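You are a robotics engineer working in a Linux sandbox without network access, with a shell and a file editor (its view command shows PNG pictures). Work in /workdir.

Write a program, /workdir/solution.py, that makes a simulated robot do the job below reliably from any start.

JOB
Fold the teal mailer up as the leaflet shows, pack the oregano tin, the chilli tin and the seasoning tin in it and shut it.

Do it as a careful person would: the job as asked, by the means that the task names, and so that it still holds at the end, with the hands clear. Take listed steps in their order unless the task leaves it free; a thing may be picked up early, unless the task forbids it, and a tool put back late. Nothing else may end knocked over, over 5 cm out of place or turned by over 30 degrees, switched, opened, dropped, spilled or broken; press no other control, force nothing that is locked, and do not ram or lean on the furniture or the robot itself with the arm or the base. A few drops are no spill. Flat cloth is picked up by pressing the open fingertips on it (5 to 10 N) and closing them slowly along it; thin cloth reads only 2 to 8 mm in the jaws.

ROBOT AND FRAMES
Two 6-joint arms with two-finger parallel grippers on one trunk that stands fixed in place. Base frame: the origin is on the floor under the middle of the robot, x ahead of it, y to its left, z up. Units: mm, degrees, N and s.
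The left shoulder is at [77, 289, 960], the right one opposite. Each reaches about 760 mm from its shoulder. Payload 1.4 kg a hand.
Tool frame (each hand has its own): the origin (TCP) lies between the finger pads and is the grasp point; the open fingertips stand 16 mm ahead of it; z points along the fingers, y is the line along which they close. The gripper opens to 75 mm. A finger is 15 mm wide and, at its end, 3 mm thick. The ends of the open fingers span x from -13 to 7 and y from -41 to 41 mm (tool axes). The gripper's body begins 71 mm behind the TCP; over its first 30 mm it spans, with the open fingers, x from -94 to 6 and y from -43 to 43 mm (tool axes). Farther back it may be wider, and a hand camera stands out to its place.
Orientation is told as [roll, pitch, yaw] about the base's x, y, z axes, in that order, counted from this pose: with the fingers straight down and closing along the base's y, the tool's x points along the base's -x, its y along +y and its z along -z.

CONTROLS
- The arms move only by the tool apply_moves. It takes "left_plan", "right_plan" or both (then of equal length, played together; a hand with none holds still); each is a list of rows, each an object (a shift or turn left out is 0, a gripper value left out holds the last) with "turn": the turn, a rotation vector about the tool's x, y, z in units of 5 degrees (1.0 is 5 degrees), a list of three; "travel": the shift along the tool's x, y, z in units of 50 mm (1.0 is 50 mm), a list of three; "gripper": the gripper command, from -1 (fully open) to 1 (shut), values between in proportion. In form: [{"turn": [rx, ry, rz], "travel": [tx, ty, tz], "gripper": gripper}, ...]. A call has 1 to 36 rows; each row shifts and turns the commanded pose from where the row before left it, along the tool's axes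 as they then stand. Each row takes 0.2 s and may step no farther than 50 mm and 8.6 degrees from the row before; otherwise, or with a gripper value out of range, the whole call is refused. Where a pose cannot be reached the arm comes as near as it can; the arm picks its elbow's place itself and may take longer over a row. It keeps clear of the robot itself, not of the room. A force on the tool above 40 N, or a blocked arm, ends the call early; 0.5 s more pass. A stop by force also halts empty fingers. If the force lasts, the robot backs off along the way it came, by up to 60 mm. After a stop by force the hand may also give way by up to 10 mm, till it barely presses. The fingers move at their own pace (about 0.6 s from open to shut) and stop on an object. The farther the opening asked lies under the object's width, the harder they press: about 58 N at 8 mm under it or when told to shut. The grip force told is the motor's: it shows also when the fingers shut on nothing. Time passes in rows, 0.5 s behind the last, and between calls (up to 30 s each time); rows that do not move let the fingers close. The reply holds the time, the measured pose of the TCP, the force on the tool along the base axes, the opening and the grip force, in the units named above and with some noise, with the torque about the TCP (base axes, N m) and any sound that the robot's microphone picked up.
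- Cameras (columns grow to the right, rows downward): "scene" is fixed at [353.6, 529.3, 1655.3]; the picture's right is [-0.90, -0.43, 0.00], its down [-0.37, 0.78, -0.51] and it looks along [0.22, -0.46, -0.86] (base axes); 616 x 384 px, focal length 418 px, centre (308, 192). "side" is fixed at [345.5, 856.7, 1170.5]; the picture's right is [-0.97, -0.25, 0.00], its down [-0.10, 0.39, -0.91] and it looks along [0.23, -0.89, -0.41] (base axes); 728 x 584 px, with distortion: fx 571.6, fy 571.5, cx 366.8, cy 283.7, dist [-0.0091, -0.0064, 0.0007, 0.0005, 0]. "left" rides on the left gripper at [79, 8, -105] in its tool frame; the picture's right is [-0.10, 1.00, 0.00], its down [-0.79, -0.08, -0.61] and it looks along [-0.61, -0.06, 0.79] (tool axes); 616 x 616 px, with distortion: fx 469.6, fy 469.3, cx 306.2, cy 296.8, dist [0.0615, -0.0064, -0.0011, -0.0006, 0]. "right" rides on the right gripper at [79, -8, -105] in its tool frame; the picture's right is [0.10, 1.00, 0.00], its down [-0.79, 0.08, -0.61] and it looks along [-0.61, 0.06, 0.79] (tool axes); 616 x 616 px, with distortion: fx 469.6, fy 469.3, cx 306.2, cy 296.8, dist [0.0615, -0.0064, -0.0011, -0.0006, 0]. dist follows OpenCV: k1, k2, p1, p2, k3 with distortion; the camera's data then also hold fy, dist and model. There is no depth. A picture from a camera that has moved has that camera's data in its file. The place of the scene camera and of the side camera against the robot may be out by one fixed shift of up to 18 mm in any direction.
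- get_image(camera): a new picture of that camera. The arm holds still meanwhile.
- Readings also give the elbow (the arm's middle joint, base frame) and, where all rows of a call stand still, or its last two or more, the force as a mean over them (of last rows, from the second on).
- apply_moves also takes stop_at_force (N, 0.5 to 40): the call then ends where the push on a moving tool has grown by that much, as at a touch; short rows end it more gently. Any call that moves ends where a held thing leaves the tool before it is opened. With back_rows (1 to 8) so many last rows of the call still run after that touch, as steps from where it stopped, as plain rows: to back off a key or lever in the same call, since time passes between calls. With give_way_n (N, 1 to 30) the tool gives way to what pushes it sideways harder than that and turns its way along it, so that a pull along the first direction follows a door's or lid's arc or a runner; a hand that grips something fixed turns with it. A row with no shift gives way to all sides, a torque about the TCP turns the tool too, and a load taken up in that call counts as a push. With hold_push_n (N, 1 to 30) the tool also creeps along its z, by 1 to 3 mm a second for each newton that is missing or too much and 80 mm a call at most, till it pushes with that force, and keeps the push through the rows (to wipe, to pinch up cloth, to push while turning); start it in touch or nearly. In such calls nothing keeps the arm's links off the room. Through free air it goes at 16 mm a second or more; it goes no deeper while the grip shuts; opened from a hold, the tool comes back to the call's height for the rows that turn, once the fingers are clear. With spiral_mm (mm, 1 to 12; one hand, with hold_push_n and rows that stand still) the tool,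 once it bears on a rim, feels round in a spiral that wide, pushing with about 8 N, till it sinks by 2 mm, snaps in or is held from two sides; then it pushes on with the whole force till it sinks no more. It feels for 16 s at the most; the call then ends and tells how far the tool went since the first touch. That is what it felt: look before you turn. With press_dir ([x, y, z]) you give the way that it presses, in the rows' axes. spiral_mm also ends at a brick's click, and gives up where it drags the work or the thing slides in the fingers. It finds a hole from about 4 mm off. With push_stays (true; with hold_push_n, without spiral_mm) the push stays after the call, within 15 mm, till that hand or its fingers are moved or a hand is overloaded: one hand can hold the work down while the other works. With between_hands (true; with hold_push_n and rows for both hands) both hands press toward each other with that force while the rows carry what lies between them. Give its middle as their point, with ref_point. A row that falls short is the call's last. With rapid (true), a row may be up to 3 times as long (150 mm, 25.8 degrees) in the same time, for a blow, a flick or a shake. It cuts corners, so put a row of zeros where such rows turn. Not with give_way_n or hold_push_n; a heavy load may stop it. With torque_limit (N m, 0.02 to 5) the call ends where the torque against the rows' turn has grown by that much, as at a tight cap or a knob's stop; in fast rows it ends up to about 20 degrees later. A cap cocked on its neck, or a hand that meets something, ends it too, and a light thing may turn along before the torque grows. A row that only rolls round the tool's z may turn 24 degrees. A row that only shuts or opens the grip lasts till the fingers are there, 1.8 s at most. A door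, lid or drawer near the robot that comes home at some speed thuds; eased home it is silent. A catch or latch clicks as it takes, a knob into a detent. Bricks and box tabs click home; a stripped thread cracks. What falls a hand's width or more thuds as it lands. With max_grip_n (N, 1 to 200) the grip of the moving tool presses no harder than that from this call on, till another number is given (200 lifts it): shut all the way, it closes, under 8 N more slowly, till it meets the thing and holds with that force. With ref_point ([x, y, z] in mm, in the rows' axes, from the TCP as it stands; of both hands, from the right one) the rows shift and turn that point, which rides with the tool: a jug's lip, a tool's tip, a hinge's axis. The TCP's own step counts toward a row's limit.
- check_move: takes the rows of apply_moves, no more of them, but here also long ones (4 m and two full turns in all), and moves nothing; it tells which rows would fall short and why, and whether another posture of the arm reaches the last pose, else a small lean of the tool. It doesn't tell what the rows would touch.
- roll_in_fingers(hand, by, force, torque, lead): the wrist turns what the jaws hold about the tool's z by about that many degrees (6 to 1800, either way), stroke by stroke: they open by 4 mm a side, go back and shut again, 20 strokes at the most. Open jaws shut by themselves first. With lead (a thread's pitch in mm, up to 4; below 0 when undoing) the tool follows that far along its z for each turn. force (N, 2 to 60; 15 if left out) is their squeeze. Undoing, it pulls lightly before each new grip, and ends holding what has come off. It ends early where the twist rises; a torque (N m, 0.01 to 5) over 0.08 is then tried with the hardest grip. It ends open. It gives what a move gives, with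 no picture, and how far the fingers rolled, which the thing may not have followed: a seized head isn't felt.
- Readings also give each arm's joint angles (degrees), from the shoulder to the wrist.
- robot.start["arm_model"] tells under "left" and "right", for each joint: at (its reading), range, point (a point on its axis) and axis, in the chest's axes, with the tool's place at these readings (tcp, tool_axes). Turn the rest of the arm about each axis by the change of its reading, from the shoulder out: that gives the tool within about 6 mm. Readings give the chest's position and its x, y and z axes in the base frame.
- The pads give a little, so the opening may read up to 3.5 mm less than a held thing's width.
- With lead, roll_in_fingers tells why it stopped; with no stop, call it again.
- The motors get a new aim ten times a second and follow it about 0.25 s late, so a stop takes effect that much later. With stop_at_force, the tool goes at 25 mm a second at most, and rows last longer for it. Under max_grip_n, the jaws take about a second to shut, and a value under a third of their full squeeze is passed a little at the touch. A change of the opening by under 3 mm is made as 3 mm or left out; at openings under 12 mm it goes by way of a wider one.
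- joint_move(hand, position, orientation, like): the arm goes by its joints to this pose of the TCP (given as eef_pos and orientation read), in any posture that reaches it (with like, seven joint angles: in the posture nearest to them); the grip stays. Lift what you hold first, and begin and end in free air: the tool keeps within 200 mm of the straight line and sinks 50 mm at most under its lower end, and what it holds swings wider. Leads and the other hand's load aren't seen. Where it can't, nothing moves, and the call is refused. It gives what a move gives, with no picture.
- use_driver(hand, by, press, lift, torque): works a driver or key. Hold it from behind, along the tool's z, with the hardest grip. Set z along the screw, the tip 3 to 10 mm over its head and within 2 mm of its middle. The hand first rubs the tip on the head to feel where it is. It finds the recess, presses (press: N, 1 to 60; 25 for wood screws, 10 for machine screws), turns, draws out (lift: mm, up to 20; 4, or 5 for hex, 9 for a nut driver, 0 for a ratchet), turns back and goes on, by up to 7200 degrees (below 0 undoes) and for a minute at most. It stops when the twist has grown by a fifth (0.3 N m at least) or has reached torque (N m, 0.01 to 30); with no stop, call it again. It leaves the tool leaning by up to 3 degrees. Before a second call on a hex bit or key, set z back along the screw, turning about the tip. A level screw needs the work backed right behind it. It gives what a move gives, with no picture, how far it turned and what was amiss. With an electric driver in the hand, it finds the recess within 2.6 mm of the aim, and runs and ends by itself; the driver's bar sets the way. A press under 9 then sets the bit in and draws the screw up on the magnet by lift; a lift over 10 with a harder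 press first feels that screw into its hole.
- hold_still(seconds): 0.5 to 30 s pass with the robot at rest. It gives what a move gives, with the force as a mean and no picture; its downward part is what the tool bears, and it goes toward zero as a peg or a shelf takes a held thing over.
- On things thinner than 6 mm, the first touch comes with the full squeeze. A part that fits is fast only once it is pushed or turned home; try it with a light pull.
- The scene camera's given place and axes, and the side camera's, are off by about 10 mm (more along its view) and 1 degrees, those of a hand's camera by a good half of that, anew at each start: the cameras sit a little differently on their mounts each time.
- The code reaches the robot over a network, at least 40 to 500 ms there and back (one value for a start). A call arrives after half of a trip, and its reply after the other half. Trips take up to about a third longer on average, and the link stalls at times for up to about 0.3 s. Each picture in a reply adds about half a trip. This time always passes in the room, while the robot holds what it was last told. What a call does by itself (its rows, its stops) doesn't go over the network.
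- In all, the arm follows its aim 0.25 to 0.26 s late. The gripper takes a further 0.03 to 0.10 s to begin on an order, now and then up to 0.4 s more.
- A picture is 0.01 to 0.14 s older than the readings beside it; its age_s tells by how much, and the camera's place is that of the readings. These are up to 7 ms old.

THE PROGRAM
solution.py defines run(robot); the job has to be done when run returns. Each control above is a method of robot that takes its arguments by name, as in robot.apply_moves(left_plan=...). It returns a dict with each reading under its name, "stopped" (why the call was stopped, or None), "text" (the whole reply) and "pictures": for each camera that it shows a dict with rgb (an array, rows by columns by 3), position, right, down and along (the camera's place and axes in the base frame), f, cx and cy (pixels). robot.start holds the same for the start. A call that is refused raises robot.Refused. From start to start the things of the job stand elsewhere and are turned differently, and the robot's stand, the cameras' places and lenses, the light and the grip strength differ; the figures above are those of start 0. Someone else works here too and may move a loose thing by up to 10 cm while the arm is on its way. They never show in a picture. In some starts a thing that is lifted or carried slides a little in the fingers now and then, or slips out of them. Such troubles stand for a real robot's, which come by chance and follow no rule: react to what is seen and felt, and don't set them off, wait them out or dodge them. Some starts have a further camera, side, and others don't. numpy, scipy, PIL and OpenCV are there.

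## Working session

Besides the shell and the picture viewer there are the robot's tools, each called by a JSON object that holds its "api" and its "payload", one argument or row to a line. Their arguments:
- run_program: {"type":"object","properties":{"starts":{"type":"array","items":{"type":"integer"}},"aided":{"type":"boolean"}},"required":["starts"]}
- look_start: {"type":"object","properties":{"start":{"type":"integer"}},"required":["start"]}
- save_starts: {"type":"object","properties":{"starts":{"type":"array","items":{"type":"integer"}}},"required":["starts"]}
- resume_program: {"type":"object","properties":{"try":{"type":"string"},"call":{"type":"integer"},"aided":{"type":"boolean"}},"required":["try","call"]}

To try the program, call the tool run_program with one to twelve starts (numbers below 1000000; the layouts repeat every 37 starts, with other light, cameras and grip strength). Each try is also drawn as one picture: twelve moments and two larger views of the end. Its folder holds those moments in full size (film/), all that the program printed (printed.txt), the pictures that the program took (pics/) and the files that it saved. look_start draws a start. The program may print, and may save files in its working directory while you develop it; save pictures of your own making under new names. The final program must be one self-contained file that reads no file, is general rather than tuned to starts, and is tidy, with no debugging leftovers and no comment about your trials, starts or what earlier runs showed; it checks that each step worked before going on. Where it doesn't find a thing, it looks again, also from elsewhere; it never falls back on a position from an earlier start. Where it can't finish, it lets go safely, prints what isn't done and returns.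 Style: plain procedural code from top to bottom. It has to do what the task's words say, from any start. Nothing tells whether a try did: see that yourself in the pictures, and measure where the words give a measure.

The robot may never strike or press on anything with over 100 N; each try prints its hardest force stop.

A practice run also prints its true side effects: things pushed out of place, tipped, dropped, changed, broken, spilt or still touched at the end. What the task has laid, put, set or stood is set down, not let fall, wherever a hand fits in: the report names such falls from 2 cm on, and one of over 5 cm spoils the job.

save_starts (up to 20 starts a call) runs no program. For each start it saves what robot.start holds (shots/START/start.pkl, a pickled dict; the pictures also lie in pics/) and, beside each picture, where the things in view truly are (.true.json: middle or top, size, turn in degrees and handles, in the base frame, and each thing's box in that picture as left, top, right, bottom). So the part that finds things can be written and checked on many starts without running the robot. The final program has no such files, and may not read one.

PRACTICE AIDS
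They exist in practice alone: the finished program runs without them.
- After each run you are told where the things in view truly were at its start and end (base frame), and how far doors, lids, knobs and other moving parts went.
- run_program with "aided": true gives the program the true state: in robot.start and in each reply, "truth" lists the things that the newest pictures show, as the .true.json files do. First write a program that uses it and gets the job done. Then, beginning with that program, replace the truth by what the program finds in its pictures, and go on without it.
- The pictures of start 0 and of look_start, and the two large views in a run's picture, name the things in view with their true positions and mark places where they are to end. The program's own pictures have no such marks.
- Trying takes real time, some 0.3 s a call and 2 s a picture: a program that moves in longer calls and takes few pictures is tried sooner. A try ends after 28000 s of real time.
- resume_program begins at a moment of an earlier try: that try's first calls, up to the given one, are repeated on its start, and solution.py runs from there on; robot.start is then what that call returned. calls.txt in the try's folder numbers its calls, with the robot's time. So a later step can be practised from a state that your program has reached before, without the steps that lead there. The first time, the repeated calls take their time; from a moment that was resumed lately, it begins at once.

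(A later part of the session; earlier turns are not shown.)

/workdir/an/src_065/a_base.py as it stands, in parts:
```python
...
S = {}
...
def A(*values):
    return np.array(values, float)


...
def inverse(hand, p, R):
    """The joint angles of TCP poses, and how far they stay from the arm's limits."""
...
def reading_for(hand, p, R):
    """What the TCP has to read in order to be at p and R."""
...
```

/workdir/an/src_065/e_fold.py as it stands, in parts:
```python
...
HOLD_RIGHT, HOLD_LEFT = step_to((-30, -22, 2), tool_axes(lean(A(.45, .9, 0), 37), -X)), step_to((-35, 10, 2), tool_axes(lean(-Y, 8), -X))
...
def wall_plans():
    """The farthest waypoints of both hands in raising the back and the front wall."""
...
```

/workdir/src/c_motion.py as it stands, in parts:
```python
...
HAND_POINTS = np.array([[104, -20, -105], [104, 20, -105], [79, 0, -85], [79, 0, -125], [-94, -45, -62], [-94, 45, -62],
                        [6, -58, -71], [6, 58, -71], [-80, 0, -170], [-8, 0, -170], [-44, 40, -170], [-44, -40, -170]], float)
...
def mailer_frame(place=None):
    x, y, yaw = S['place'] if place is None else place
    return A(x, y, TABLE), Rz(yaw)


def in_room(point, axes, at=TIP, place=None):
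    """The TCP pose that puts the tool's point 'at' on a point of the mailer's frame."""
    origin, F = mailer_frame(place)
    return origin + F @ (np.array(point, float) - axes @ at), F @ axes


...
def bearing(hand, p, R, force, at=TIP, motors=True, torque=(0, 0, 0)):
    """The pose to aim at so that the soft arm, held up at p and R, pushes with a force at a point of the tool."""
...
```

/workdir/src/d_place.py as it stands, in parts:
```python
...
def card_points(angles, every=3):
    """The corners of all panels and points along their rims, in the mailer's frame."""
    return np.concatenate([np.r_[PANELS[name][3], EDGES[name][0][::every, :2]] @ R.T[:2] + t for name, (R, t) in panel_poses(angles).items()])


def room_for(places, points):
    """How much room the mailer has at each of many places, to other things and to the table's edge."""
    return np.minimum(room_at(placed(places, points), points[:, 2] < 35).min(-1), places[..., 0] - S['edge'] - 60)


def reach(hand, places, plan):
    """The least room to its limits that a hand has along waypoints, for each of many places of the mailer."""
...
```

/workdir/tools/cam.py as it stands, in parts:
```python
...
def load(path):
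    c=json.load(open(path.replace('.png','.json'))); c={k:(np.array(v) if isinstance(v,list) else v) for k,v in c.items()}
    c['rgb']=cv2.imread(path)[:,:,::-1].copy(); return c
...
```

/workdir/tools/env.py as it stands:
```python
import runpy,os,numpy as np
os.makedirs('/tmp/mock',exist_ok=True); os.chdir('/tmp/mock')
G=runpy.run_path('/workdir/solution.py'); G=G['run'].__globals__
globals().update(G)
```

```bash
cd /workdir; python3 tools/closing.py 066 | cut -c1-520; cat tools/l.sh; W=170 tools/l.sh 066_start23 layout back | head -70
```

```text
066_start10 back 91 (19/119 -8,-1) 25/117[1,1] 32/118[1,1] 39/118[1,1] 45/120[1,-2] 52/120[1,-2] 57/119[1,-2] 64/118[1,-2] 64/118[1,-2] 68/109[-0,-2] 68/104[-0,-2] 68/104[-0,-2] 68/104[-0,-2] 67/104[-0,-2] 67/104[-1,-3] 67/104[-0,-4] 70/103[-0,-4] 79/99[-1,-5] 88/92[-1,-6] 91/88[-1,-6] 91/88[-1,-6] 91/88[-1,-6] 91/88[-1,-6] (85/89 -4,-11)
066_start31 back 91 (24/116 -13,-2) 28/116[0,1] 30/123[2,-1] 37/123[2,-1] 43/124[1,-2] 50/124[1,-2] 56/124[1,-2] 64/124[1,-2] 64/123[1,-2] 70/116[2,-1] 70/112[2,-1] 68/108[2,-1] 68/104[2,-1] 68/104[2,-1] 67/104[2,-1] 67/104[2,-1] 70/103[1,-2] 81/97[1,-4] 91/88[-3,-6] 91/88[-3,-6] 91/88[-3,-6] 91/88[-3,-6] 91/88[-3,-6] (86/88 -9,-11)
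066_start32 back 91 (22/117 -6,-4) 27/116[0,1] 33/116[0,1] 40/118[0,1] 46/118[0,1] 54/118[1,2] 58/118[2,2]! 66/117[2,4] 67/116[1,5] 70/109[1,5] 69/105[1,5] 68/104[1,5]! 68/104[1,4] 68/104[1,4] 69/104[1,4] 70/103[1,3] 73/102[1,2] 82/97[-1,-1] 91/88[-4,-5] 91/88[-4,-5] 91/88[-4,-5] 91/88[-4,-5] 91/88[-4,-5] (86/87 -8,-10)
066_start35 back 91 (20/117 -8,1) 27/116[1,2] 34/117[0,1] 41/117[0,1] 47/117[0,0] 54/116[0,0] 59/114[0,0] 61/113[0,1]! 70/106[0,1] 71/103[0,1] 72/102[0,1] 72/102[0,0] 72/102[0,0] 72/102[0,0] 72/102[-0,-1] 73/102[-1,-2] 76/101[-1,-2] 84/96[-3,-6] 91/88[-4,-8] 91/88[-4,-8] 91/88[-4,-8] 91/88[-4,-8] 91/88[-4,-8] (84/88 -8,-10)
066_start36 back 91 (-2/52 1,2) 0/52[-12,-19] 0/52[-12,-19] (-1/52 0,0) 0/52[-12,-19] 0/55[-12,-19] 2/58[-12,-19] 7/63[-12,-19] 12/68[-12,-19] 14/78[-12,-19] 16/88[-12,-19] 16/95[-12,-18] 17/102[-12,-17] 17/108[-12,-16] 17/108[-12,-16] 19/116[-12,-16] (20/117 -5,0) 26/116[-12,-16] 33/116[-12,-16] 40/116[-12,-16] 47/115[-12,-16] 54/115[-10,-17] 59/112[-10,-17] 66/111[-10,-17] 67/111[-10,-17] 50/69[-10,-18] 30/65[-10,-21] 30/65[-11,-21] (28/65 -3,-4) 27/65[-11,-21] 27/65[-11,-21] (28/66 2,-0) 27/65[-11,-21] 27/65[-11
066_start7 back 91 (21/117 -5,-5) 26/118[3,0] 31/120[3,-1] 38/120[3,-1] 46/121[3,-1] 52/120[3,-1] 58/120[3,-1] 65/120[3,-2] 66/119[3,-1] 70/112[3,-1] 69/107[3,-1] 68/104[3,0]! 68/104[3,0]! 68/104[3,-1] 67/104[3,-1] 67/104[3,0] 70/103[4,-2] 80/98[2,-4] 89/91[-1,-8] 91/88[-1,-9] 91/88[-1,-9] 91/88[-1,-9] 91/88[-1,-9] (85/86 -5,-13)
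#!/bin/bash
# usage: l.sh RUN [from-stage] [to-stage] -- log without moves ; L=1 keeps the moves
d=$(ls -d /workdir/runs/$1* | head -1); a=${2:+/===== $2\$/}; b=${3:+/===== $3\$/}
sed -n "${a:-1},${b:-\$}p" $d/log.txt | if [ -n "$L" ]; then grep -v 'STATE'; else grep -v '^#[0-9]* t[0-9]\|   aim\| pic \|STATE\|   fly.* lack [0-2] '; fi | sed 's/ sd \[[^]]*\]//; s/  */ /g' | cut -c1-${W:-200}
===== layout
goal [395. 135. -11.] best 19.0 edge 205.0
#74 look 161/162 m77 [-0.1 -0. 0. ] | M[388 127 741] y172 t0 
at [398.1 131.1 172.7] -169.5
push right [ 82. 259.2] [1. 0.] 1 [439.7 138.1 206.2] 11
#80 look 175/179 m88 [ 26.2 -6.2 -23.3] | M[402 126 742] y-177 t0 
at [413.5 132. 182.9] -160.8
push right [ 82. 259.2] [1. 0.] 1 [453.2 146.2 216.4] 11
#86 look 156/167 m83 [ 38.6 -10.6 -32. ] | M[404 127 742] y-176 t0 
at [415.8 131.9 184.4] -159.1
push right [ 82. 259.2] [1. 0.] 1 [455.1 147.1 217.8] 11
#92 look 157/165 m81 [ 37.9 -11. -32. ] | M[407 127 742] y-175 t0 
at [418.4 132.5 185.8] -159.7
push right [ 82. 259.2] [1. 0.] 1 [457.4 148.7 219.3] 11
#98 look 157/165 m70 [ 38.7 -11.2 -31.5] | M[410 127 742] y-173 t0 
at [420.4 132.8 187.8] -163.0
push right [ 82. 259.2] [1. 0.] 1 [448. 121.8 211.4] 8
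#104 look 170/174 m72 [ 17.4 -23.1 -23.7] | M[410 127 742] y-173 t0 
at [421.1 132.5 187.7] -163.3
push right [ 82. 259.2] [1. 0.] 1 [448.7 121.5 211.3] 8
#110 look 165/169 m69 [ 18.3 -22.8 -23.7] | M[410 126 742] y-173 t0 
at [421.2 131.5 187.6] -163.5
push right [ 82. 259.2] [1. 0.] 1 [448.8 120.4 211.2] 8
#116 look 170/173 m78 [ 18. -23.6 -23.7] | M[410 126 742] y-173 t0 
at [421.2 131.3 187.5] -163.4
push right [ 82. 259.2] [1. 0.] 1 [448.7 120.2 211.1] 8
#122 look 164/170 m66 [ 17.9 -23.4 -23.8] | M[410 125 742] y-173 t0 
at [421.3 131. 187.3] -163.4
push right [ 82. 259.2] [1. 0.] 1 [448.9 119.8 210.9] 8
#128 look 168/171 m78 [ 18.4 -23.1 -23.8] | M[410 125 742] y-173 t0 
at [421.2 130.2 187.2] -163.4
push right [ 82. 259.2] [1. 0.] 1 [459.7 147.3 220.6] 11
#134 look 159/165 m73 [ 39.6 -11.4 -32.9] | M[411 125 741] y-173 t0 
at [422.2 130. 187.7] -164.6
push right [ 82. 259.2] [1. 0.] 1 [449.8 119.1 211.4] 8
#140 look 168/170 m80 [ 17.8 -23.4 -23.5] | M[411 124 742] y-173 t0 
at [422.5 129.8 187.9] -165.0
push right [ 82. 259.2] [1. 0.] 1 [450.1 118.9 211.5] 8
#146 look 169/171 m70 [ 18.4 -23.2 -23.8] | M[411 124 742] y-173 t0 
at [422.3 129. 187.7] -165.0
push right [ 82. 259.2] [1. 0.] 1 [450. 118.1 211.3] 8
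#152 look 166/170 m83 [ 18.1 -23.5 -23.7] | M[411 124 742] y-173 t0 
at [422.3 128.7 187.6] -165.0
push right [ 82. 259.2] [1. 0.] 1 [449.9 117.7 211.3] 8
#158 look 165/168 m79 [ 17.7 -23.8 -23.7] | M[411 123 742] y-173 t0 
at [422.5 128.8 187.6] -165.0
push right [ 82. 259.2] [1. 0.] 1 [450.1 117.8 211.2] 8
#164 look 167/172 m74 [ 18.7 -23.2 -23.8] | M[411 123 742] y-173 t0 
at [422. 127.9 187.5] -164.9
push right [ 82. 259.2] [1. 0.] 1 [449.6 116.8 211.1] 8
#170 look 165/169 m67 [ 18.2 -23.3 -23.8] | M[411 122 742] y-173 t0 
at [421.9 127.4 187.3] -164.9
push right [ 82. 259.2] [1. 0.] 1 [449.5 116.2 210.9] 8
#176 look 159/167 m66 [ 17.8 -23. -23.8] | M[411 121 742] y-173 t0 
at [422.4 126.7 187.1] -165.0
push right [ 82. 259.2] [1. 0.] 1 [460.9 143.8 220.6] 11
OK layout #180 309s wait 390 cpu 36
===== back
```

```bash
cd /workdir; grep -A1 "^cal" runs/066_start34/log.txt | cut -c1-260; L=1 W=170 tools/l.sh 066_start34 back | head -40; grep -A1 "^cal" runs/066_start23/log.txt | cut -c1-260; ls runs/066_start34 | head -30; ls runs/066_start34/pics | head -5; ls runs/066_start34/film
```

```text
cal left 12 [1.1 0.7 0.3 0.8 0.9 0.4 0.6 0.6 0.5 0.5 0.8 0.2] [111, 152, 106, 76, 172, 92, 125, 217, 102, 101, 157, 91] 
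 [ -0.03  -0.11   0.48  -0.82   1.98  -3.48  -0.01  -0.    -0.    -0.     0.    -0.    -0.     0.06   0.07   0.36   0.44   0.1   -9.52 -26.64  -0.83  -0.03  -0.78   3.58   0.72  -0.97  -1.57   0.67  -0.51   0.05]
--
cal left 11 [0.2 0.7 0.9 0.5 0.6 0.4 0.5 0.8 0.3 0.9 0.4] [95, 92, 104, 195, 154, 100, 137, 163, 242, 162, 141] 
 [ -0.03   0.17   0.3   -0.73   2.02  -3.53  -0.    -0.     0.    -0.    -0.     0.     0.     0.05   0.1    0.46   0.63   0.11 -18.28 -30.78  -1.32  -0.05  -1.06   3.78   0.81  -0.64  -2.21   0.79  -0.43   0.04]
--
cal right 12 [1.1 1.  0.5 0.5 0.7 1.1 0.8 0.8 0.8 0.3 0.9 0.5] [91, 117, 180, 75, 111, 193, 146, 184, 127, 131, 141, 116] 
 [ 0.   -0.07  0.26  1.23 -0.6   3.7  -0.   -0.   -0.   -0.   -0.   -0.   -0.    0.02  0.09  0.42  0.62  0.1  11.88  3.73 -4.35 -0.5  -1.04  0.31 -1.63  2.13  3.36 -0.03 -0.13 -0.15]
===== back
#136 t304 L[-103.1 293.8 183.8] F[-1. -2. 1.] w0.0 g45 | M[364 169 742] y-9 t0 
 fly right size 45 lack 0 ends [ 5.5 20.6] ['hover', 'hold', 'raise_back_wall']
#137 t311 R[-31.4 -22.3 58.6] F[ 4. 7. -3.] w0.0 g39 | M[364 169 742] y-9 t0 
#138 t314 R[-32.1 -23.6 2.7] F[1. 2. 4.] w0.0 g38 | M[364 169 741] y-9 t0 right hand out of reach, approached as far as the arm can: row 8 (row 8: the arm would meet the 
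#139 t316 L[-31.6 287.2 52.9] F[ 1. -0. 1.] w32.0 g0 | M[364 169 741] y-9 t0 
#140 look 97/112 m72 [-3.3 0.6 -0.6] back=-0(0.6) lid=0(1.0) tuck=-0(1.6) | M[364 169 741] y-9 t0 
prise 0 gap 0.1 M[364 169 741] y-9 t0 
#141 t318 L[-30.9 286.2 51.2] F[-0. 1. -0.] w32.0 g0 R[-29. -24.4 2.5] F[2. 3. 4.] w0.0 g39 | M[364 169 741] y-9 t0 right hand out of reach, approached as far as the arm 
#142 t319 L[-12. 342.2 82.6] F[-0. 1. -2.] w32.0 g0 | M[364 169 741] y-9 t0 
 fly left size 45 lack 0 ends [83.8 46.1] ['hover', 'prise', 'raise_back_wall']
#143 t322 L[-29.5 290.2 53.3] F[0. 1. 3.] w32.0 g0 | M[364 169 741] y-9 t0 
#144 look 100/114 m72 [-0.3 0.1 0.1] back=-0(0.6) lid=0(1.0) tuck=-1(1.7) | M[364 169 741] y-9 t0 
prise 1 gap 0.2 M[364 169 741] y-9 t0 
#145 t324 L[-28.3 288.9 53. ] F[-0. -0. 0.] w32.0 g0 R[-28.8 -24.5 2.5] F[1. 3. 5.] w0.0 g39 | M[364 169 741] y-9 t0 right hand out of reach, approached as far as the arm
#146 t325 L[ -7.2 349.4 90.3] F[-1. -1. -1.] w32.0 g0 | M[364 169 741] y-9 t0 
 fly left size 45 lack 0 ends [89.3 46. ] ['hover', 'prise', 'raise_back_wall']
#147 t328 L[-29.1 287.7 53.3] F[-0. 0. 2.] w32.0 g0 | M[364 169 741] y-9 t0 
#148 look 98/114 m92 [0.2 1. 0.2] back=-0(0.6) lid=0(1.0) tuck=-1(1.6) | M[364 169 741] y-9 t0 
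prise 2 gap 0.1 M[364 169 741] y-9 t0 
#149 t329 L[-28.4 287. 53.1] F[-1. 1. 1.] w32.0 g0 R[-29. -25.4 2.6] F[1. 3. 5.] w0.0 g39 | M[364 169 741] y-9 t0 right hand out of reach, approached as far as the arm ca
#150 t331 L[ -5.9 352.7 92.9] F[-0. 2. -3.] w32.0 g0 | M[364 169 741] y-9 t0 
 fly left size 45 lack 0 ends [87. 46.2] ['hover', 'prise', 'raise_back_wall']
#151 t334 L[-30.8 289.7 53.1] F[ 1. 4. -0.] w32.0 g0 | M[364 169 741] y-9 t0 
#152 look 100/116 m92 [-0.2 -0.8 -0.2] back=0(0.6) lid=-0(1.0) tuck=1(2.0) | M[364 169 741] y-9 t0 
prise 3 gap 1.1 M[364 169 741] y-9 t0 
#153 t336 L[-31.1 290. 53. ] F[-1. 0. 0.] w32.0 g0 R[-28.6 -24.7 2.6] F[1. 2. 4.] w0.0 g39 | M[364 169 741] y-9 t0 right hand out of reach, approached as far as the arm c
#154 t337 L[-12.1 345.4 85. ] F[ 0. -0. -1.] w32.0 g0 | M[364 169 741] y-9 t0 
 fly left size 45 lack 0 ends [86.1 45.2] ['hover', 'prise', 'raise_back_wall']
#155 t340 L[-28.7 288.3 53.5] F[ 0. -1. 0.] w32.0 g0 | M[364 169 741] y-9 t0 
#156 look 100/114 m91 [-0.2 -0.2 0. ] back=0(0.6) lid=0(0.9) tuck=-0(1.6) | M[364 169 741] y-9 t0 
prise 4 gap 0.7 M[364 169 741] y-9 t0 
#157 t341 L[-29. 287.9 52.9] F[0. 1. 1.] w32.0 g0 R[-28.5 -24.5 2.6] F[1. 3. 6.] w0.0 g39 | M[364 169 741] y-9 t0 right hand out of reach, approached as far as the arm ca
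#158 t343 L[ -9.3 348.8 89.1] F[ 4. 5. -1.] w32.0 g0 | M[364 169 741] y-9 t0 
 fly left size 45 lack 0 ends [91.4 45.6] ['hover', 'prise', 'raise_back_wall']
#159 t346 L[-27.8 287.8 53.4] F[-3. -4. 2.] w32.0 g0 | M[364 169 741] y-9 t0 
#160 look 99/114 m83 [ 0.4 -0.1 -0. ] back=-0(0.6) lid=0(1.0) tuck=-0(1.7) | M[364 169 741] y-9 t0 
prise 5 gap 0.4 M[364 169 741] y-9 t0 
#161 t347 L[-28.3 287.9 53.6] F[-1. -1. 1.] w32.0 g0 R[-29. -24.4 2.6] F[2. 2. 5.] w0.0 g39 | M[364 169 741] y-9 t0 right hand out of reach, approached as far as the arm 
#162 t349 L[ -4.3 353.7 94.3] F[-1. -0. -2.] w32.0 g0 | M[364 169 741] y-9 t0 
cal left 11 [0.4 0.7 1.  0.5 0.7 1.  0.6 0.8 0.8 0.7 1. ] [170, 129, 151, 90, 96, 78, 111, 82, 164, 159, 204] 
 [ -0.02   0.17   0.13  -0.65   2.09  -0.94  -0.     0.     0.01   0.    -0.    -0.    -0.     0.06  -0.     0.46   0.45   0.11 -26.63 -14.88  -0.33  -0.26  -0.86   1.7    1.53  -1.97  -3.63  -0.01  -0.66   0.04]
--
cal right 11 [1.2 1.1 0.8 0.9 1.3 0.7 0.5 1.1 0.6 0.4 0.8] [178, 179, 179, 140, 108, 95, 121, 97, 116, 84, 128] 
 [  0.     0.32   0.1   -5.83  -1.67  -2.47  -0.    -0.    -0.     0.     0.    -0.    -0.     0.02   0.05   0.4    0.53   0.1  -15.42   2.98   2.41  -0.32  -0.69   0.05  -0.16   3.25 -12.65  -0.34   0.34  -0.03]
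calls.txt
film
film.png
fit_038_0.jpg
fit_099_0.jpg
fit_115_0.jpg
fit_119_0.jpg
fit_123_0.jpg
fit_127_0.jpg
fit_131_0.jpg
fit_135_0.jpg
fit_140_0.jpg
fit_144_0.jpg
fit_148_0.jpg
fit_152_0.jpg
fit_156_0.jpg
fit_160_0.jpg
fit_164_0.jpg
fit_168_0.jpg
fit_179_0.jpg
fit_179_1.jpg
fit_184_0.jpg
fit_188_0.jpg
fit_192_0.jpg
fit_196_0.jpg
fit_200_0.jpg
fit_204_0.jpg
fit_208_0.jpg
fit_212_0.jpg
fit_223_0.jpg
000_left.json
000_left.png
000_right.json
000_right.png
000_scene.json
00_0s.png
01_22s.png
02_47s.png
03_89s.png
04_111s.png
05_145s.png
06_188s.png
07_240s.png
08_304s.png
09_423s.png
10_525s.png
11_646s.png
```

```bash
cd /workdir; grep -E "^#(138|141) " runs/066_start34/log.txt | cut -c1-420; W=170 tools/l.sh 066_start34 layout back | tail -8; grep -h "would meet" runs/06[456]*/log.txt | sed -E 's/.*(left|right) hand out of reach.*would meet/\1/' | cut -c1-50 | sort | uniq -c | sort -rn | head; grep -c "would meet" runs/06[456]*/log.txt | grep -v ":0"
```

```text
#138 t314 R[-32.1 -23.6   2.7] F[1. 2. 4.] w0.0 g38 | M[364 169 741] y-9 t0  right hand out of reach, approached as far as the arm can: row 8 (row 8: the arm would meet the robot's body; short by 15.0 mm and 2.0 degrees)
#141 t318 L[-30.9 286.2  51.2] F[-0.  1. -0.] w32.0 g0 R[-29.  -24.4   2.5] F[2. 3. 4.] w0.0 g39 | M[364 169 741] y-9 t0  right hand out of reach, approached as far as the arm can: row 1 (row 1: the arm would meet the robot's body; short by 24.0 mm and 4.0 degrees)
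push left [-108.9 221.4] [-0.3 0.9] 1 [365. 169.8 -11.6] 7
#131 look 155/157 m75 [6.7 5. 2.3] | M[378 169 742] y-9 t0 
at [372.5 173.4 -9.2] -16.0
push left [150. 91.5] [1. 0.] 1 [353. 168.4 -10.3] 2
#135 look 160/166 m87 [4.6 5.9 1.2] | M[364 169 742] y-9 t0 
at [358.6 173.4 -9. ] -10.0
OK layout #135 70s wait 224 cpu 22
===== back
     17 right the robot's body; short by 25.0 mm and 4.0 d
     14 right the robot's body; short by 24.0 mm and 4.0 d
      7 right the robot's body; short by 8.0 mm and 0.0 de
      2 right the robot's body; short by 7.0 mm and 0.0 de
      2 right the robot's body; short by 26.0 mm and 4.0 d
      2 right the robot's body; short by 12.0 mm and 0.0 d
      2 left the other arm; short by 14.0 mm and 6.0 degre
      2 left the other arm; short by 12.0 mm and 5.0 degre
      1 right the robot's body; short by 9.0 mm and 0.0 de
      1 right the robot's body; short by 3.0 mm and 1.0 de
runs/064_start13/log.txt:8
runs/064_start14/log.txt:3
runs/064_start17/log.txt:1
runs/064_start20/log.txt:12
runs/065_start29/log.txt:1
runs/066_start1/log.txt:6
runs/066_start34/log.txt:36
runs/066_start7/log.txt:1
```

View /workdir/runs/066_start34/film/09_423s.png

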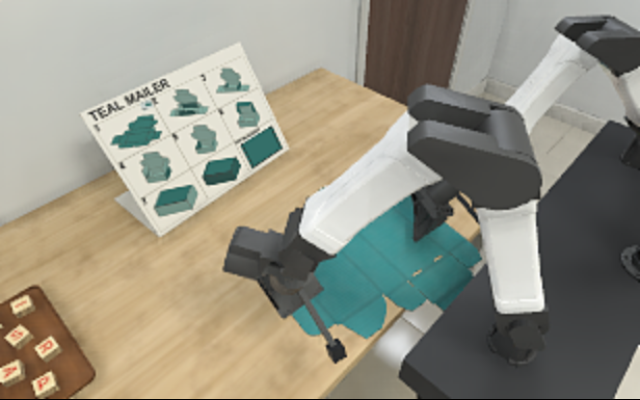

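```bash
cd /workdir; W=170 tools/l.sh 066_start34 layout back | head -16; cat tools/maps.py | head -30; python3 tools/maps.py 066_start34 066_start1 066_start23
```

```text
===== layout
goal [350. 165. -11.] best -0.3 edge 235.0
#115 look 189/195 m57 [ 0.2 0.2 -0.1] | M[380 222 742] y-108 t0 
at [ 374.9 226.9 -108.2] -158.0
push left [-206.4 54.5] [-0. 1.] 1 [309.8 231.3 -77.3] 10
#119 look 131/133 m65 [15. -4.5 -1. ] | M[316 211 742] y-79 t0 
at [308.8 215.7 -78.3] -104.1
push left [ 82. 259.2] [1. 0.] -1 [318. 256.8 -44.5] 11
#123 look 172/178 m82 [ -8.4 -25. -5.1] | M[301 243 742] y-50 t0 
at [294.5 244.9 -49.6] -64.5
push left [206.4 -54.5] [ 0. -1.] -1 [370.5 266.5 -16.1] 11
#127 look 173/180 m198 [-20.3 5.4 -6.4] | M[358 275 742] y-23 t0 
at [352.5 277.3 -22.4] -58.0
push left [-108.9 221.4] [-0.3 0.9] 1 [365. 169.8 -11.6] 7
#131 look 155/157 m75 [6.7 5. 2.3] | M[378 169 742] y-9 t0 
at [372.5 173.4 -9.2] -16.0
"""usage: maps.py RUN... -- room maps"""
import cv2,numpy as np,pickle,sys
ims=[]
for r in sys.argv[1:]:
    d='/workdir/runs/%s/'%r; s=pickle.load(open(d+'state_bearings.pkl','rb')); m=cv2.imread(d+'map.png')
    m=cv2.resize(m,None,fx=2,fy=2)
    for k,c in ((0,(0,0,255)),(1,(255,0,0))):
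        cs,_=cv2.findContours(cv2.resize(np.uint8(s['room'][k][::-1]<0),None,fx=2,fy=2),cv2.RETR_LIST,cv2.CHAIN_APPROX_NONE); cv2.drawContours(m,cs,-1,c,1)
    cv2.putText(m,r,(62,470),0,.5,(0,255,255),1); ims.append(m[40:,60:360])
while len(ims)>5 and len(ims)%5: ims.append(0*ims[0])
cv2.imwrite('/workdir/view/a.png',np.vstack([np.hstack(ims[i:i+5]) for i in range(0,len(ims),5)]))
```

View /workdir/view/a.png

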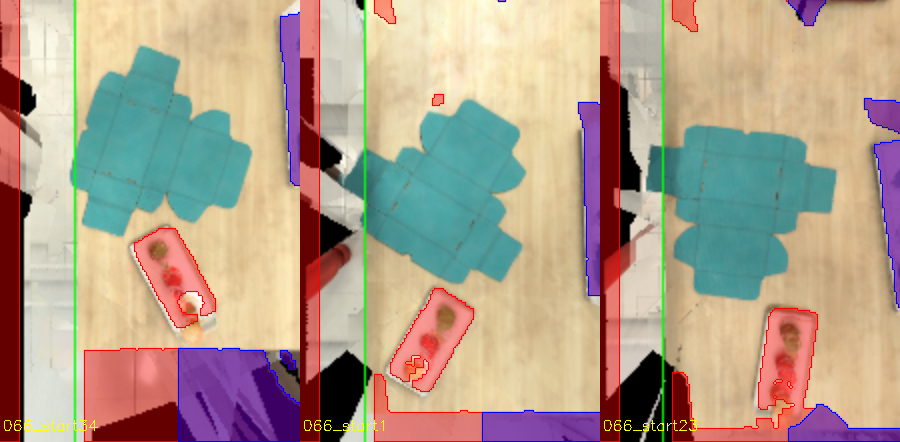

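```bash
cd /workdir; grep -H "^goal" runs/06[2-6]*/log.txt | sed 's/runs.//; s/.log.txt:goal//' | awk '{printf "%s | ", $0} END {print ""}' | sed 's/  */ /g'; cat > /tmp/t4.py <<'EOF'
exec(open('/workdir/tools/env.py').read())
import pickle
S.update(pickle.load(open('/workdir/runs/066_start34/state_bearings.pkl', 'rb')))
plans = wall_plans()
for place in ((350, 165, -11), (395, 135, -11), (395, 165, -11), (395, 195, -11), (395, 195, -25), (380, 195, -18), (380, 165, 3), (395, 165, 10), (395, 225, -18)):
    P = A(*place)[None]
    print(place, 'room %.0f' % room_for(P, card_points({}, 5))[0], *[h[0] + str([int(reach(h, P, [w])[0]) for w in plan]) for h, plan in plans.items()])
for place in ((358.6, 173.4, -9), (395, 195, -11)):
  S['place'] = A(*place)
  for w in plans['right']:
    p, R = in_room(w['point'], w['axes'], w['at']); pts = p + HAND_POINTS @ R.T
    print(w['point'], inverse('right', p, R), pts[np.maximum(pts[:, 0] - 168, 800 - pts[:, 2]).argmin()])
EOF
python3 /tmp/t4.py
```

```text
062_start0 [440. 90. -11.] best 19.0 edge 245.0 | 062_start3 [395. 135. -11.] best 19.0 edge 145.0 | 062_start49 [395. 60. -11.] best 19.0 edge 225.0 | 062_start5 [395. 105. -11.] best 19.0 edge 240.0 | 063_start0 [440. 105. -11.] best 19.0 edge 240.0 | 063_start1 [425. 105. -11.] best 19.0 edge 205.0 | 063_start2 [410. 180. -4.] best 19.0 edge 130.0 | 063_start3 [410. 180. -4.] best 19.0 edge 145.0 | 063_start49 [395. 60. -11.] best 19.0 edge 230.0 | 063_start5 [395. 135. -11.] best 19.0 edge 240.0 | 063_start6 [425. 60. -18.] best 19.0 edge 325.0 | 063_start7 [455. 165. 3.] best 15.6 edge 245.0 | 063_start8 [395. 105. -11.] best 19.0 edge 240.0 | 063_start9 [380. 135. -11.] best 10.0 edge 200.0 | 064_start10 [410. 240. 3.] best 5.0 edge 235.0 | 064_start11 [395. 120. -11.] best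 19.0 edge 235.0 | 064_start13 [410. 120. -11.] best 19.0 edge 200.0 | 064_start14 [410. 105. -18.] best 10.0 edge 185.0 | 064_start15 [395. 105. -11.] best 19.0 edge 235.0 | 064_start16 [395. 105. -11.] best 19.0 edge 240.0 | 064_start17 [395. 135. -11.] best 19.0 edge 175.0 | 064_start19 [410. 120. -11.] best 19.0 edge 185.0 | 064_start20 [380. 150. -11.] best 14.7 edge 190.0 | 065_start18 [380. 225. -4.] best 7.0 edge 185.0 | 065_start21 [410. 210. -4.] best 12.9 edge 135.0 | 065_start22 [455. 60. -11.] best 19.0 edge 285.0 | 065_start23 [395. 135. -11.] best 19.0 edge 205.0 | 065_start24 [395. 90. -11.] best 19.0 edge 240.0 | 065_start25 [395. 150. -11.] best 19.0 edge 230.0 | 065_start26 [395. 210. -4.] best 10.0 edge 145.0 | 065_start27 [395. 75. -4.] best 15.0 edge 140.0 | 065_start28 [425. 180. -4.] best 19.0 edge 240.0 | 065_start29 [395. 180. -11.] best 5.0 edge 230.0 | 065_start30 [440. 180. 3.] best 17.4 edge 250.0 | 065_start4 [410. 105. -11.] best 19.0 edge 295.0 | 066_start1 [395. 135. -11.] best 19.0 edge 210.0 | 066_start10 [395. 240. -4.] best -5.0 edge 235.0 | 066_start23 [395. 135. -11.] best 19.0 edge 205.0 | 066_start31 [410. 90. -11.] best 18.0 edge 130.0 | 066_start32 [395. 120. -11.] best 19.0 edge 315.0 | 066_start33 [395. 120. -11.] best 19.0 edge 245.0 | 066_start34 [350. 165. -11.] best -0.3 edge 235.0 | 066_start35 [410. 165. -11.] best 10.2 edge 190.0 | 066_start36 [440. 120. -11.] best 19.0 edge 235.0 | 066_start7 [455. 150. 17.] best -5.0 edge 245.0 | 
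(350, 165, -11) room 15 l[29, 28, 24, 11, 29, 15, 26, 14, 10, 20, 23, 12, 27, 30, 25] r[2, 0, 1, 5, 5, 10, 15]
(395, 135, -11) room -20 l[52, 51, 30, 21, 49, 18, 32, 37, 31, 42, 46, 26, 26, 37, 47] r[25, 22, 5, -24, -26, 32, 37]
(395, 165, -11) room 15 l[52, 51, 24, 13, 47, 11, 25, 37, 31, 42, 46, 25, 21, 32, 47] r[25, 22, -15, -31, -28, 32, 37]
(395, 195, -11) room 45 l[52, 51, 17, 5, 42, -20, 18, 37, 32, 42, 46, 17, 15, 27, 44] r[25, 22, -28, -7, -5, 32, 37]
(395, 195, -25) room 25 l[43, 51, -15, -20, 22, -50, -8, 28, 31, 49, 51, -10, -4, 11, 30] r[21, -4, 0, 7, 8, 18, 29]
(380, 195, -18) room 35 l[53, 58, 7, -4, 34, -14, 9, 33, 31, 48, 41, 7, 8, 21, 39] r[15, 0, 3, 9, 9, 17, 25]
(380, 165, 3) room 35 l[8, 8, 8, 10, 8, -1, 16, 26, 13, 10, 35, -4, 26, 27, 29] r[26, 35, -53, -39, -35, 42, 41]
(395, 165, 10) room 40 l[-2, 0, -1, 3, -1, -6, 9, 33, 15, 6, 41, -6, 22, 26, 31] r[38, 14, -26, -10, -10, 45, 30]
(395, 225, -18) room 65 l[47, 57, -4, -14, 26, -45, 0, 30, 31, 50, 48, -3, 0, 14, 33] r[22, 8, 5, 17, 17, 25, 33]
[-30. -22.   2.] (array([ 55.5,  46.8, 103.9,  -7.7,  90.7,  69.1]), np.float64(52.60662544392541)) [184.6 111.7 804.4]
[ -30. -165.   30.] (array([ 32.7,  34.7, 136. , -29. ,  55.1,  54.2]), np.float64(39.28429274297082)) [184.4 -72.9 832.5]
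[ -30. -150.    5.] (array([ 34.7,  41.6, 132.9, -34. ,  56.3,  56. ]), np.float64(42.31782429968416)) [186.8 -58.1 807.5]
[ -30. -108.    5.] (array([ 39.6,  44.5, 125.6, -31.8,  59.5,  60.4]), np.float64(49.67313518003593)) [193.3 -16.6 807.5]
[ -30.  -104.3   14.3] (array([ 39.5,  43.7, 126.3, -33.8,  58.5,  61.4]), np.float64(48.99720723589586)) [193.6 -15.1 813. ]
[-30.  -62.5  48.5] (array([ 45. ,  39.2, 113.1, -10.9,  65.6,  62.7]), np.float64(59.05016386507355)) [201.4  34.5 860.4]
[-30.  -20.   27.9] (array([49.5, 48. , 95.5,  3.5, 71.6, 64. ]), np.float64(57.71639959855669)) [209.7  86.4 852.1]
[-30. -22.   2.] (array([53.9, 52.8, 91.3, -1. , 90.9, 69.4]), np.float64(52.304783673223824)) [218.9 139.4 804.4]
[ -30. -165.   30.] (array([ 33.6,  38.4, 127.5, -25.8,  56.9,  56.9]), np.float64(47.76378326120093)) [212.3 -45.1 832.5]
[ -30. -150.    5.] (array([ 35.3,  44.8, 124.2, -29.7,  58. ,  58.4]), np.float64(51.08229064107488)) [215.2 -30.4 807.5]
[ -30. -108.    5.] (array([ 39.5,  48.2, 116. , -26.8,  60.9,  62.1]), np.float64(59.29060868962097)) [223.2  10.8 807.5]
[ -30.  -104.3   14.3] (array([ 39.5,  47.5, 116.7, -28.8,  59.9,  63.1]), np.float64(57.99067999414504)) [223.5  12.4 813. ]
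[-30.  -62.5  48.5] (array([ 44.3,  44.7, 102. ,  -5.8,  66.4,  63.8]), np.float64(57.93668404921591)) [233.1  61.7 860.4]
[-30.  -20.   27.9] (array([48.3, 54.8, 82. , 10.1, 72. , 64.7]), np.float64(44.36699520592185)) [243.1 113.3 852.1]
```

```bash
cd /workdir; grep -n "would meet the robot" runs/064_start1[347]/log.txt runs/065_start29/log.txt runs/066_start1/log.txt runs/066_start7/log.txt | sed -E 's/\| M.*(left|right) hand out of reach.*\(row/ \1 row/' | cut -c1-220; cat > /tmp/t5.py <<'EOF'
exec(open('/workdir/tools/env.py').read())
import pickle
S.update(pickle.load(open('/workdir/runs/066_start34/state_bearings.pkl', 'rb')))
for place in ((358.6, 173.4, -9), (395, 135, -11)):
    S['place'] = A(*place); w = HOLD_RIGHT; F = mailer_frame()[1]
    for force in ((0, 0, 0), (0, 0, -9), (0, 0, -18), (0, 6, -18), (0, 14, -18)):
        p, R = bearing('right', *in_room(w['point'], w['axes']), F @ A(*force)); pr, Rr = reading_for('right', p, R)
        print(force, (p + R @ (104, 0, -105)), (pr + Rr @ (104, 0, -105)), pr + Rr @ (89, -8, -118))
EOF
python3 /tmp/t5.py
```

```text
runs/064_start13/log.txt:657:#509 t1210 R[ 96.7 -21.4  69.5] F[0. 1. 1.] w40.0  right row 4: the arm would meet the robot's body; short by 12.0 mm and 0.0 degrees)
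runs/064_start13/log.txt:658:#510 t1211 R[ 96.7 -21.5  69.5] F[1. 1. 1.] w40.0  right row 1: the arm would meet the robot's body; short by 8.0 mm and 0.0 degrees)
runs/064_start13/log.txt:665:#517 t1224 R[ 94.1 -18.7  71.4] F[2. 1. 1.] w40.0  right row 3: the arm would meet the robot's body; short by 7.0 mm and 0.0 degrees)
runs/064_start13/log.txt:666:#518 t1224 R[ 94.2 -18.6  71.5] F[0. 0. 2.] w40.0  right row 1: the arm would meet the robot's body; short by 8.0 mm and 0.0 degrees)
runs/064_start13/log.txt:673:#525 t1238 R[ 94.6 -18.5  72.1] F[ 1. -0.  1.] w40.0  right row 3: the arm would meet the robot's body; short by 8.0 mm and 0.0 degrees)
runs/064_start13/log.txt:674:#526 t1238 R[ 95.9 -18.5  70.9] F[-0. -0.  1.] w40.0  right row 1: the arm would meet the robot's body; short by 7.0 mm and 0.0 degrees)
runs/064_start13/log.txt:681:#533 t1251 R[ 93.6 -17.4  72.1] F[0. 0. 1.] w40.0  right row 3: the arm would meet the robot's body; short by 8.0 mm and 0.0 degrees)
runs/064_start13/log.txt:682:#534 t1252 R[ 93.6 -17.4  72.2] F[1. 0. 1.] w40.0  right row 1: the arm would meet the robot's body; short by 8.0 mm and 0.0 degrees)
runs/066_start1/log.txt:138:#125 t319 R[ -36.2 -134.5   17.7] F[ 6.  1. -1.] w0.0 g43  right row 5: the arm would meet the robot's body; short by 8.0 mm and 0.0 degrees)
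runs/066_start1/log.txt:140:#126 t322 R[ -25.  -153.3   27.3] F[2. 6. 3.] w0.0 g43  right row 10: the arm would meet the robot's body; short by 12.0 mm and 0.0 degrees)
runs/066_start1/log.txt:145:#131 t334 R[ -26.1 -152.7   27.5] F[2. 2. 2.] w0.0 g43  right row 1: the arm would meet the robot's body; short by 22.0 mm and 1.0 degrees)
runs/066_start1/log.txt:189:#159 t405 R[ -23.6 -164.3   37.3] F[ 5. -1.  1.] w0.0 g44  right row 23: the arm would meet the robot's body; short by 9.0 mm and 0.0 degrees)
runs/066_start1/log.txt:196:#166 t421 R[ -24.6 -162.2   30.7] F[ 3. -1.  2.] w0.0 g43  right row 1: the arm would meet the robot's body; short by 10.0 mm and 0.0 degrees)
runs/066_start1/log.txt:240:#194 t493 R[ -25.7 -162.2   32.7] F[ 5.  0. -2.] w0.0 g43  right row 23: the arm would meet the robot's body; short by 8.0 mm and 0.0 degrees)
(0, 0, 0) [187.2 128.1 815.5] [184.1 126.3 819.2] [192.8 109.1 828.5]
(0, 0, -9) [166.3  93.7 779.1] [162.   91.1 782.6] [171.8  76.  794.2]
(0, 0, -18) [143.1  55.9 751.2] [137.7  52.4 755. ] [149.   39.8 768.2]
(0, 6, -18) [153.   84.3 762.7] [148.2  81.5 766.3] [158.7  67.2 778.2]
(0, 14, -18) [163.7 120.4 784.3] [159.7 118.6 787.9] [169.7 102.4 797.6]
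(0, 0, 0) [222.1  95.7 815.5] [219.6  93.2 817.7] [227.6  75.7 827.1]
(0, 0, -9) [198.6  64.8 782.2] [194.7  61.5 784.4] [204.   46.  795.8]
(0, 0, -18) [172.7  31.1 756.9] [167.6  26.9 759.5] [178.5  13.6 772.3]
(0, 6, -18) [184.   57.1 767.1] [179.6  53.7 769.4] [189.7  38.8 781.1]
(0, 14, -18) [196.5  90.5 786.5] [193.   88.1 788.6] [202.5  71.5 798.3]
```

```bash
cd /workdir; W=200 tools/l.sh 066_start1 layout back | tail -4; L=1 W=260 tools/l.sh 066_start1 front | sed -E 's/hand out of reach, approached as far as the arm can//' | head -36
```

```text
#78 look 193/203 m195 [-21. -8.6 -5.7] | M[387 68 742] y-24 t0 
at [403.5 64.6 -24.2] -5.0
OK layout #78 17s wait 124 cpu 13
===== back
===== front
 fly right size 0 lack 0 ends [29.5 0.1] ['hover', 'raise_front_wall', 'run']
#123 t312 R[ -19. -159.1 35.5] F[1. 3. 4.] w0.0 g43 | M[386 68 741] y-24 t0 back~83 beL~-13 beR~-28 lid=-18 
#124 t316 L[-258.5 334.1 184.9] F[ 1. -1. 1.] w0.0 g45 | M[386 68 741] y-24 t0 back=83 beL=-13 beR~-28 lid~-18 
 fly right size 45 lack 0 ends [11.8 0.1] ['hover', 'raise_front_wall', 'run']
#125 t319 R[ -36.2 -134.5 17.7] F[ 6. 1. -1.] w0.0 g43 | M[386 68 741] y-24 t0 back=83 beL=-13 beR~-28 lid~-18 right : row 5 (row 5: the arm would meet the robot's body; short by 8.0 mm and 0.0 degrees)
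 fly right size 110 lack 0 ends [9.3 0.1] ['hover', 'raise_front_wall', 'run']
#126 t322 R[ -25. -153.3 27.3] F[2. 6. 3.] w0.0 g43 | M[386 68 741] y-24 t0 back=83 beL=-13 beR~-28 lid~-18 right : row 10 (row 10: the arm would meet the robot's body; short by 12.0 mm and 0.0 degrees)
#127 t326 L[-34.6 88.7 255.7] F[-5. 1. -3.] w0.0 g45 | M[386 68 741] y-24 t0 back=83 beL~-13 beR~-28 lid=-18 
#128 t328 L[-34.6 90. 207.1] F[ 8. -0. 2.] w0.0 g45 | M[386 68 741] y-24 t0 back=83 beL=-13 beR~-28 lid=-18 
#129 t332 L[-33.9 189.5 163.9] F[0. 0. 1.] w0.0 g45 | M[388 71 750] y-24 t8 back=72 beL=-11 beR~-28 lid=-18 
#130 look 62/93 m167 [-1.5 0. 0.5] floor=8(0.4) back=71(1.9) lid=-16(2.4) | M[388 71 750] y-24 t8 back=72 beL=-11 beR~-28 lid=-18
#131 t334 R[ -26.1 -152.7 27.5] F[2. 2. 2.] w0.0 g43 | M[388 71 750] y-24 t8 back=72 beL=-11 beR~-28 lid=-18 right : row 1 (row 1: the arm would meet the robot's body; short by 22.0 mm and 1.0 degrees)
#132 t338 L[-34.1 89.7 254.3] F[-0. 0. -2.] w0.0 g45 | M[387 70 741] y-24 t0 back~72 beL~-11 beR~-28 lid=-18 
#133 t341 L[-34.7 11.4 63.2] F[-1. 1. 1.] w0.0 g45 | M[387 70 741] y-24 t0 back=71 beL=-10 beR=-11 lid=-18 
#134 t343 L[-34.5 12. 0.9] F[-2. 0. 18.] w0.0 g45 | M[387 70 741] y-24 t0 back=71 beL=-10 beR=-11 lid=-18 
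#135 t345 L[-34.5 11.6 1.1] F[-1. 1. 17.] w0.0 g45 R[-37.1 -99.5 28.2] F[ 0. -5. 5.] w0.0 g43 | M[387 70 741] y-24 t0 back=71 beL=-10 beR~-11 lid=-18 
 aim [ -30. -104.3 14.3] f 3.3 lag -12.8 [ 7.6 -3.6 -12.3]
#136 t346 L[-34.5 11.4 1.1] F[ 1. 2. 18.] w0.0 g46 R[-35.3 -96.4 31.7] F[-1. 1. -1.] w0.0 g43 | M[387 70 741] y-24 t0 back=71 beL=-10 beR~-11 lid=-18 
 aim [ -30. -101.1 22.7] f 2.9 lag -8.2 [ 5.9 -3.5 -7.5]
#137 t347 L[-34.5 11.3 1.1] F[ 1. 1. 19.] w0.0 g45 R[-33. -92.5 37.3] F[-1. -1. -2.] w0.0 g43 | M[387 70 741] y-24 t0 back=71 beL=-10 beR~-11 lid=-18 
 aim [-30. -96.2 30.3] f 2.5 lag -6.0 [ 3.6 -2.7 -5.7]
#138 t348 L[-34.5 11.3 1.1] F[ 0. 1. 20.] w0.0 g45 R[-32.6 -86.4 40.9] F[-1. -3. 1.] w0.0 g43 | M[387 70 741] y-24 t0 back=71 beL=-10 beR~-11 lid=-18 
 aim [-30. -90. 36.9] f 2.1 lag -3.9 [ 3.1 -2.7 -2.9]
#139 t350 L[-34.5 11.3 1.1] F[-0. 1. 16.] w0.0 g45 R[-31.7 -79.1 44. ] F[2. 1. 1.] w0.0 g43 | M[387 70 741] y-24 t0 back=71 beL=-10 beR~-11 lid=-18 
 aim [-30. -82.7 42.2] f 2.0 lag -2.8 [ 2.2 -2.7 -0.8]
#140 t351 L[-34.5 11.3 1.1] F[ 1. 2. 18.] w0.0 g45 R[-31. -71.8 46.5] F[ 0. -2. -5.] w0.0 g43 | M[387 70 741] y-24 t0 back=71 beL=-10 beR~-11 lid=-18 
 aim [-30. -74.5 46. ] f 2.0 lag -1.5 [ 1.5 -1.7 0.4]
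#141 t352 L[-34.8 11.2 1.1] F[ 0. 2. 18.] w0.0 g45 R[-30.5 -61.3 52. ] F[-1. -1. 0.] w0.0 g43 | M[387 70 741] y-24 t0 back=71 beL=-10 beR~-11 lid=-18 
 aim [-30. -65.7 48.1] f 2.2 lag -3.6 [ 1. -3.4 -3. ]
#142 t354 L[-34.8 11.3 1.1] F[ 0. 2. 18.] w0.0 g46 R[-29.7 -54.4 49.7] F[-0. -1. 3.] w0.0 g44 | M[387 70 741] y-24 t0 back=71 beL=-10 beR~-11 lid=-18 
 aim [-30. -56.7 48.5] f 2.1 lag -1.5 [ 0.1 -1.6 -0.5]
#143 t355 L[-34.8 11.2 1.1] F[ 1. 2. 18.] w0.0 g45 R[-29.9 -46.9 45.9] F[1. 1. 2.] w0.0 g43 | M[387 70 741] y-24 t0 back=71 beL=-10 beR~-11 lid=-18 
 aim [-30. -47.8 47.2] f 2.3 lag -0.8 [ 0.2 -0.3 1.8]
#144 t356 L[-34.8 11.2 1.1] F[ 1. 2. 17.] w0.0 g46 R[-34.2 -43.1 38.5] F[-1. -2. 1.] w0.0 g43 | M[387 70 741] y-24 t0 back=71 beL=-10 beR~-11 lid=-18 
 aim [-30. -39.2 44.2] f 2.7 lag 0.8 [4.5 4.2 6. ]
```

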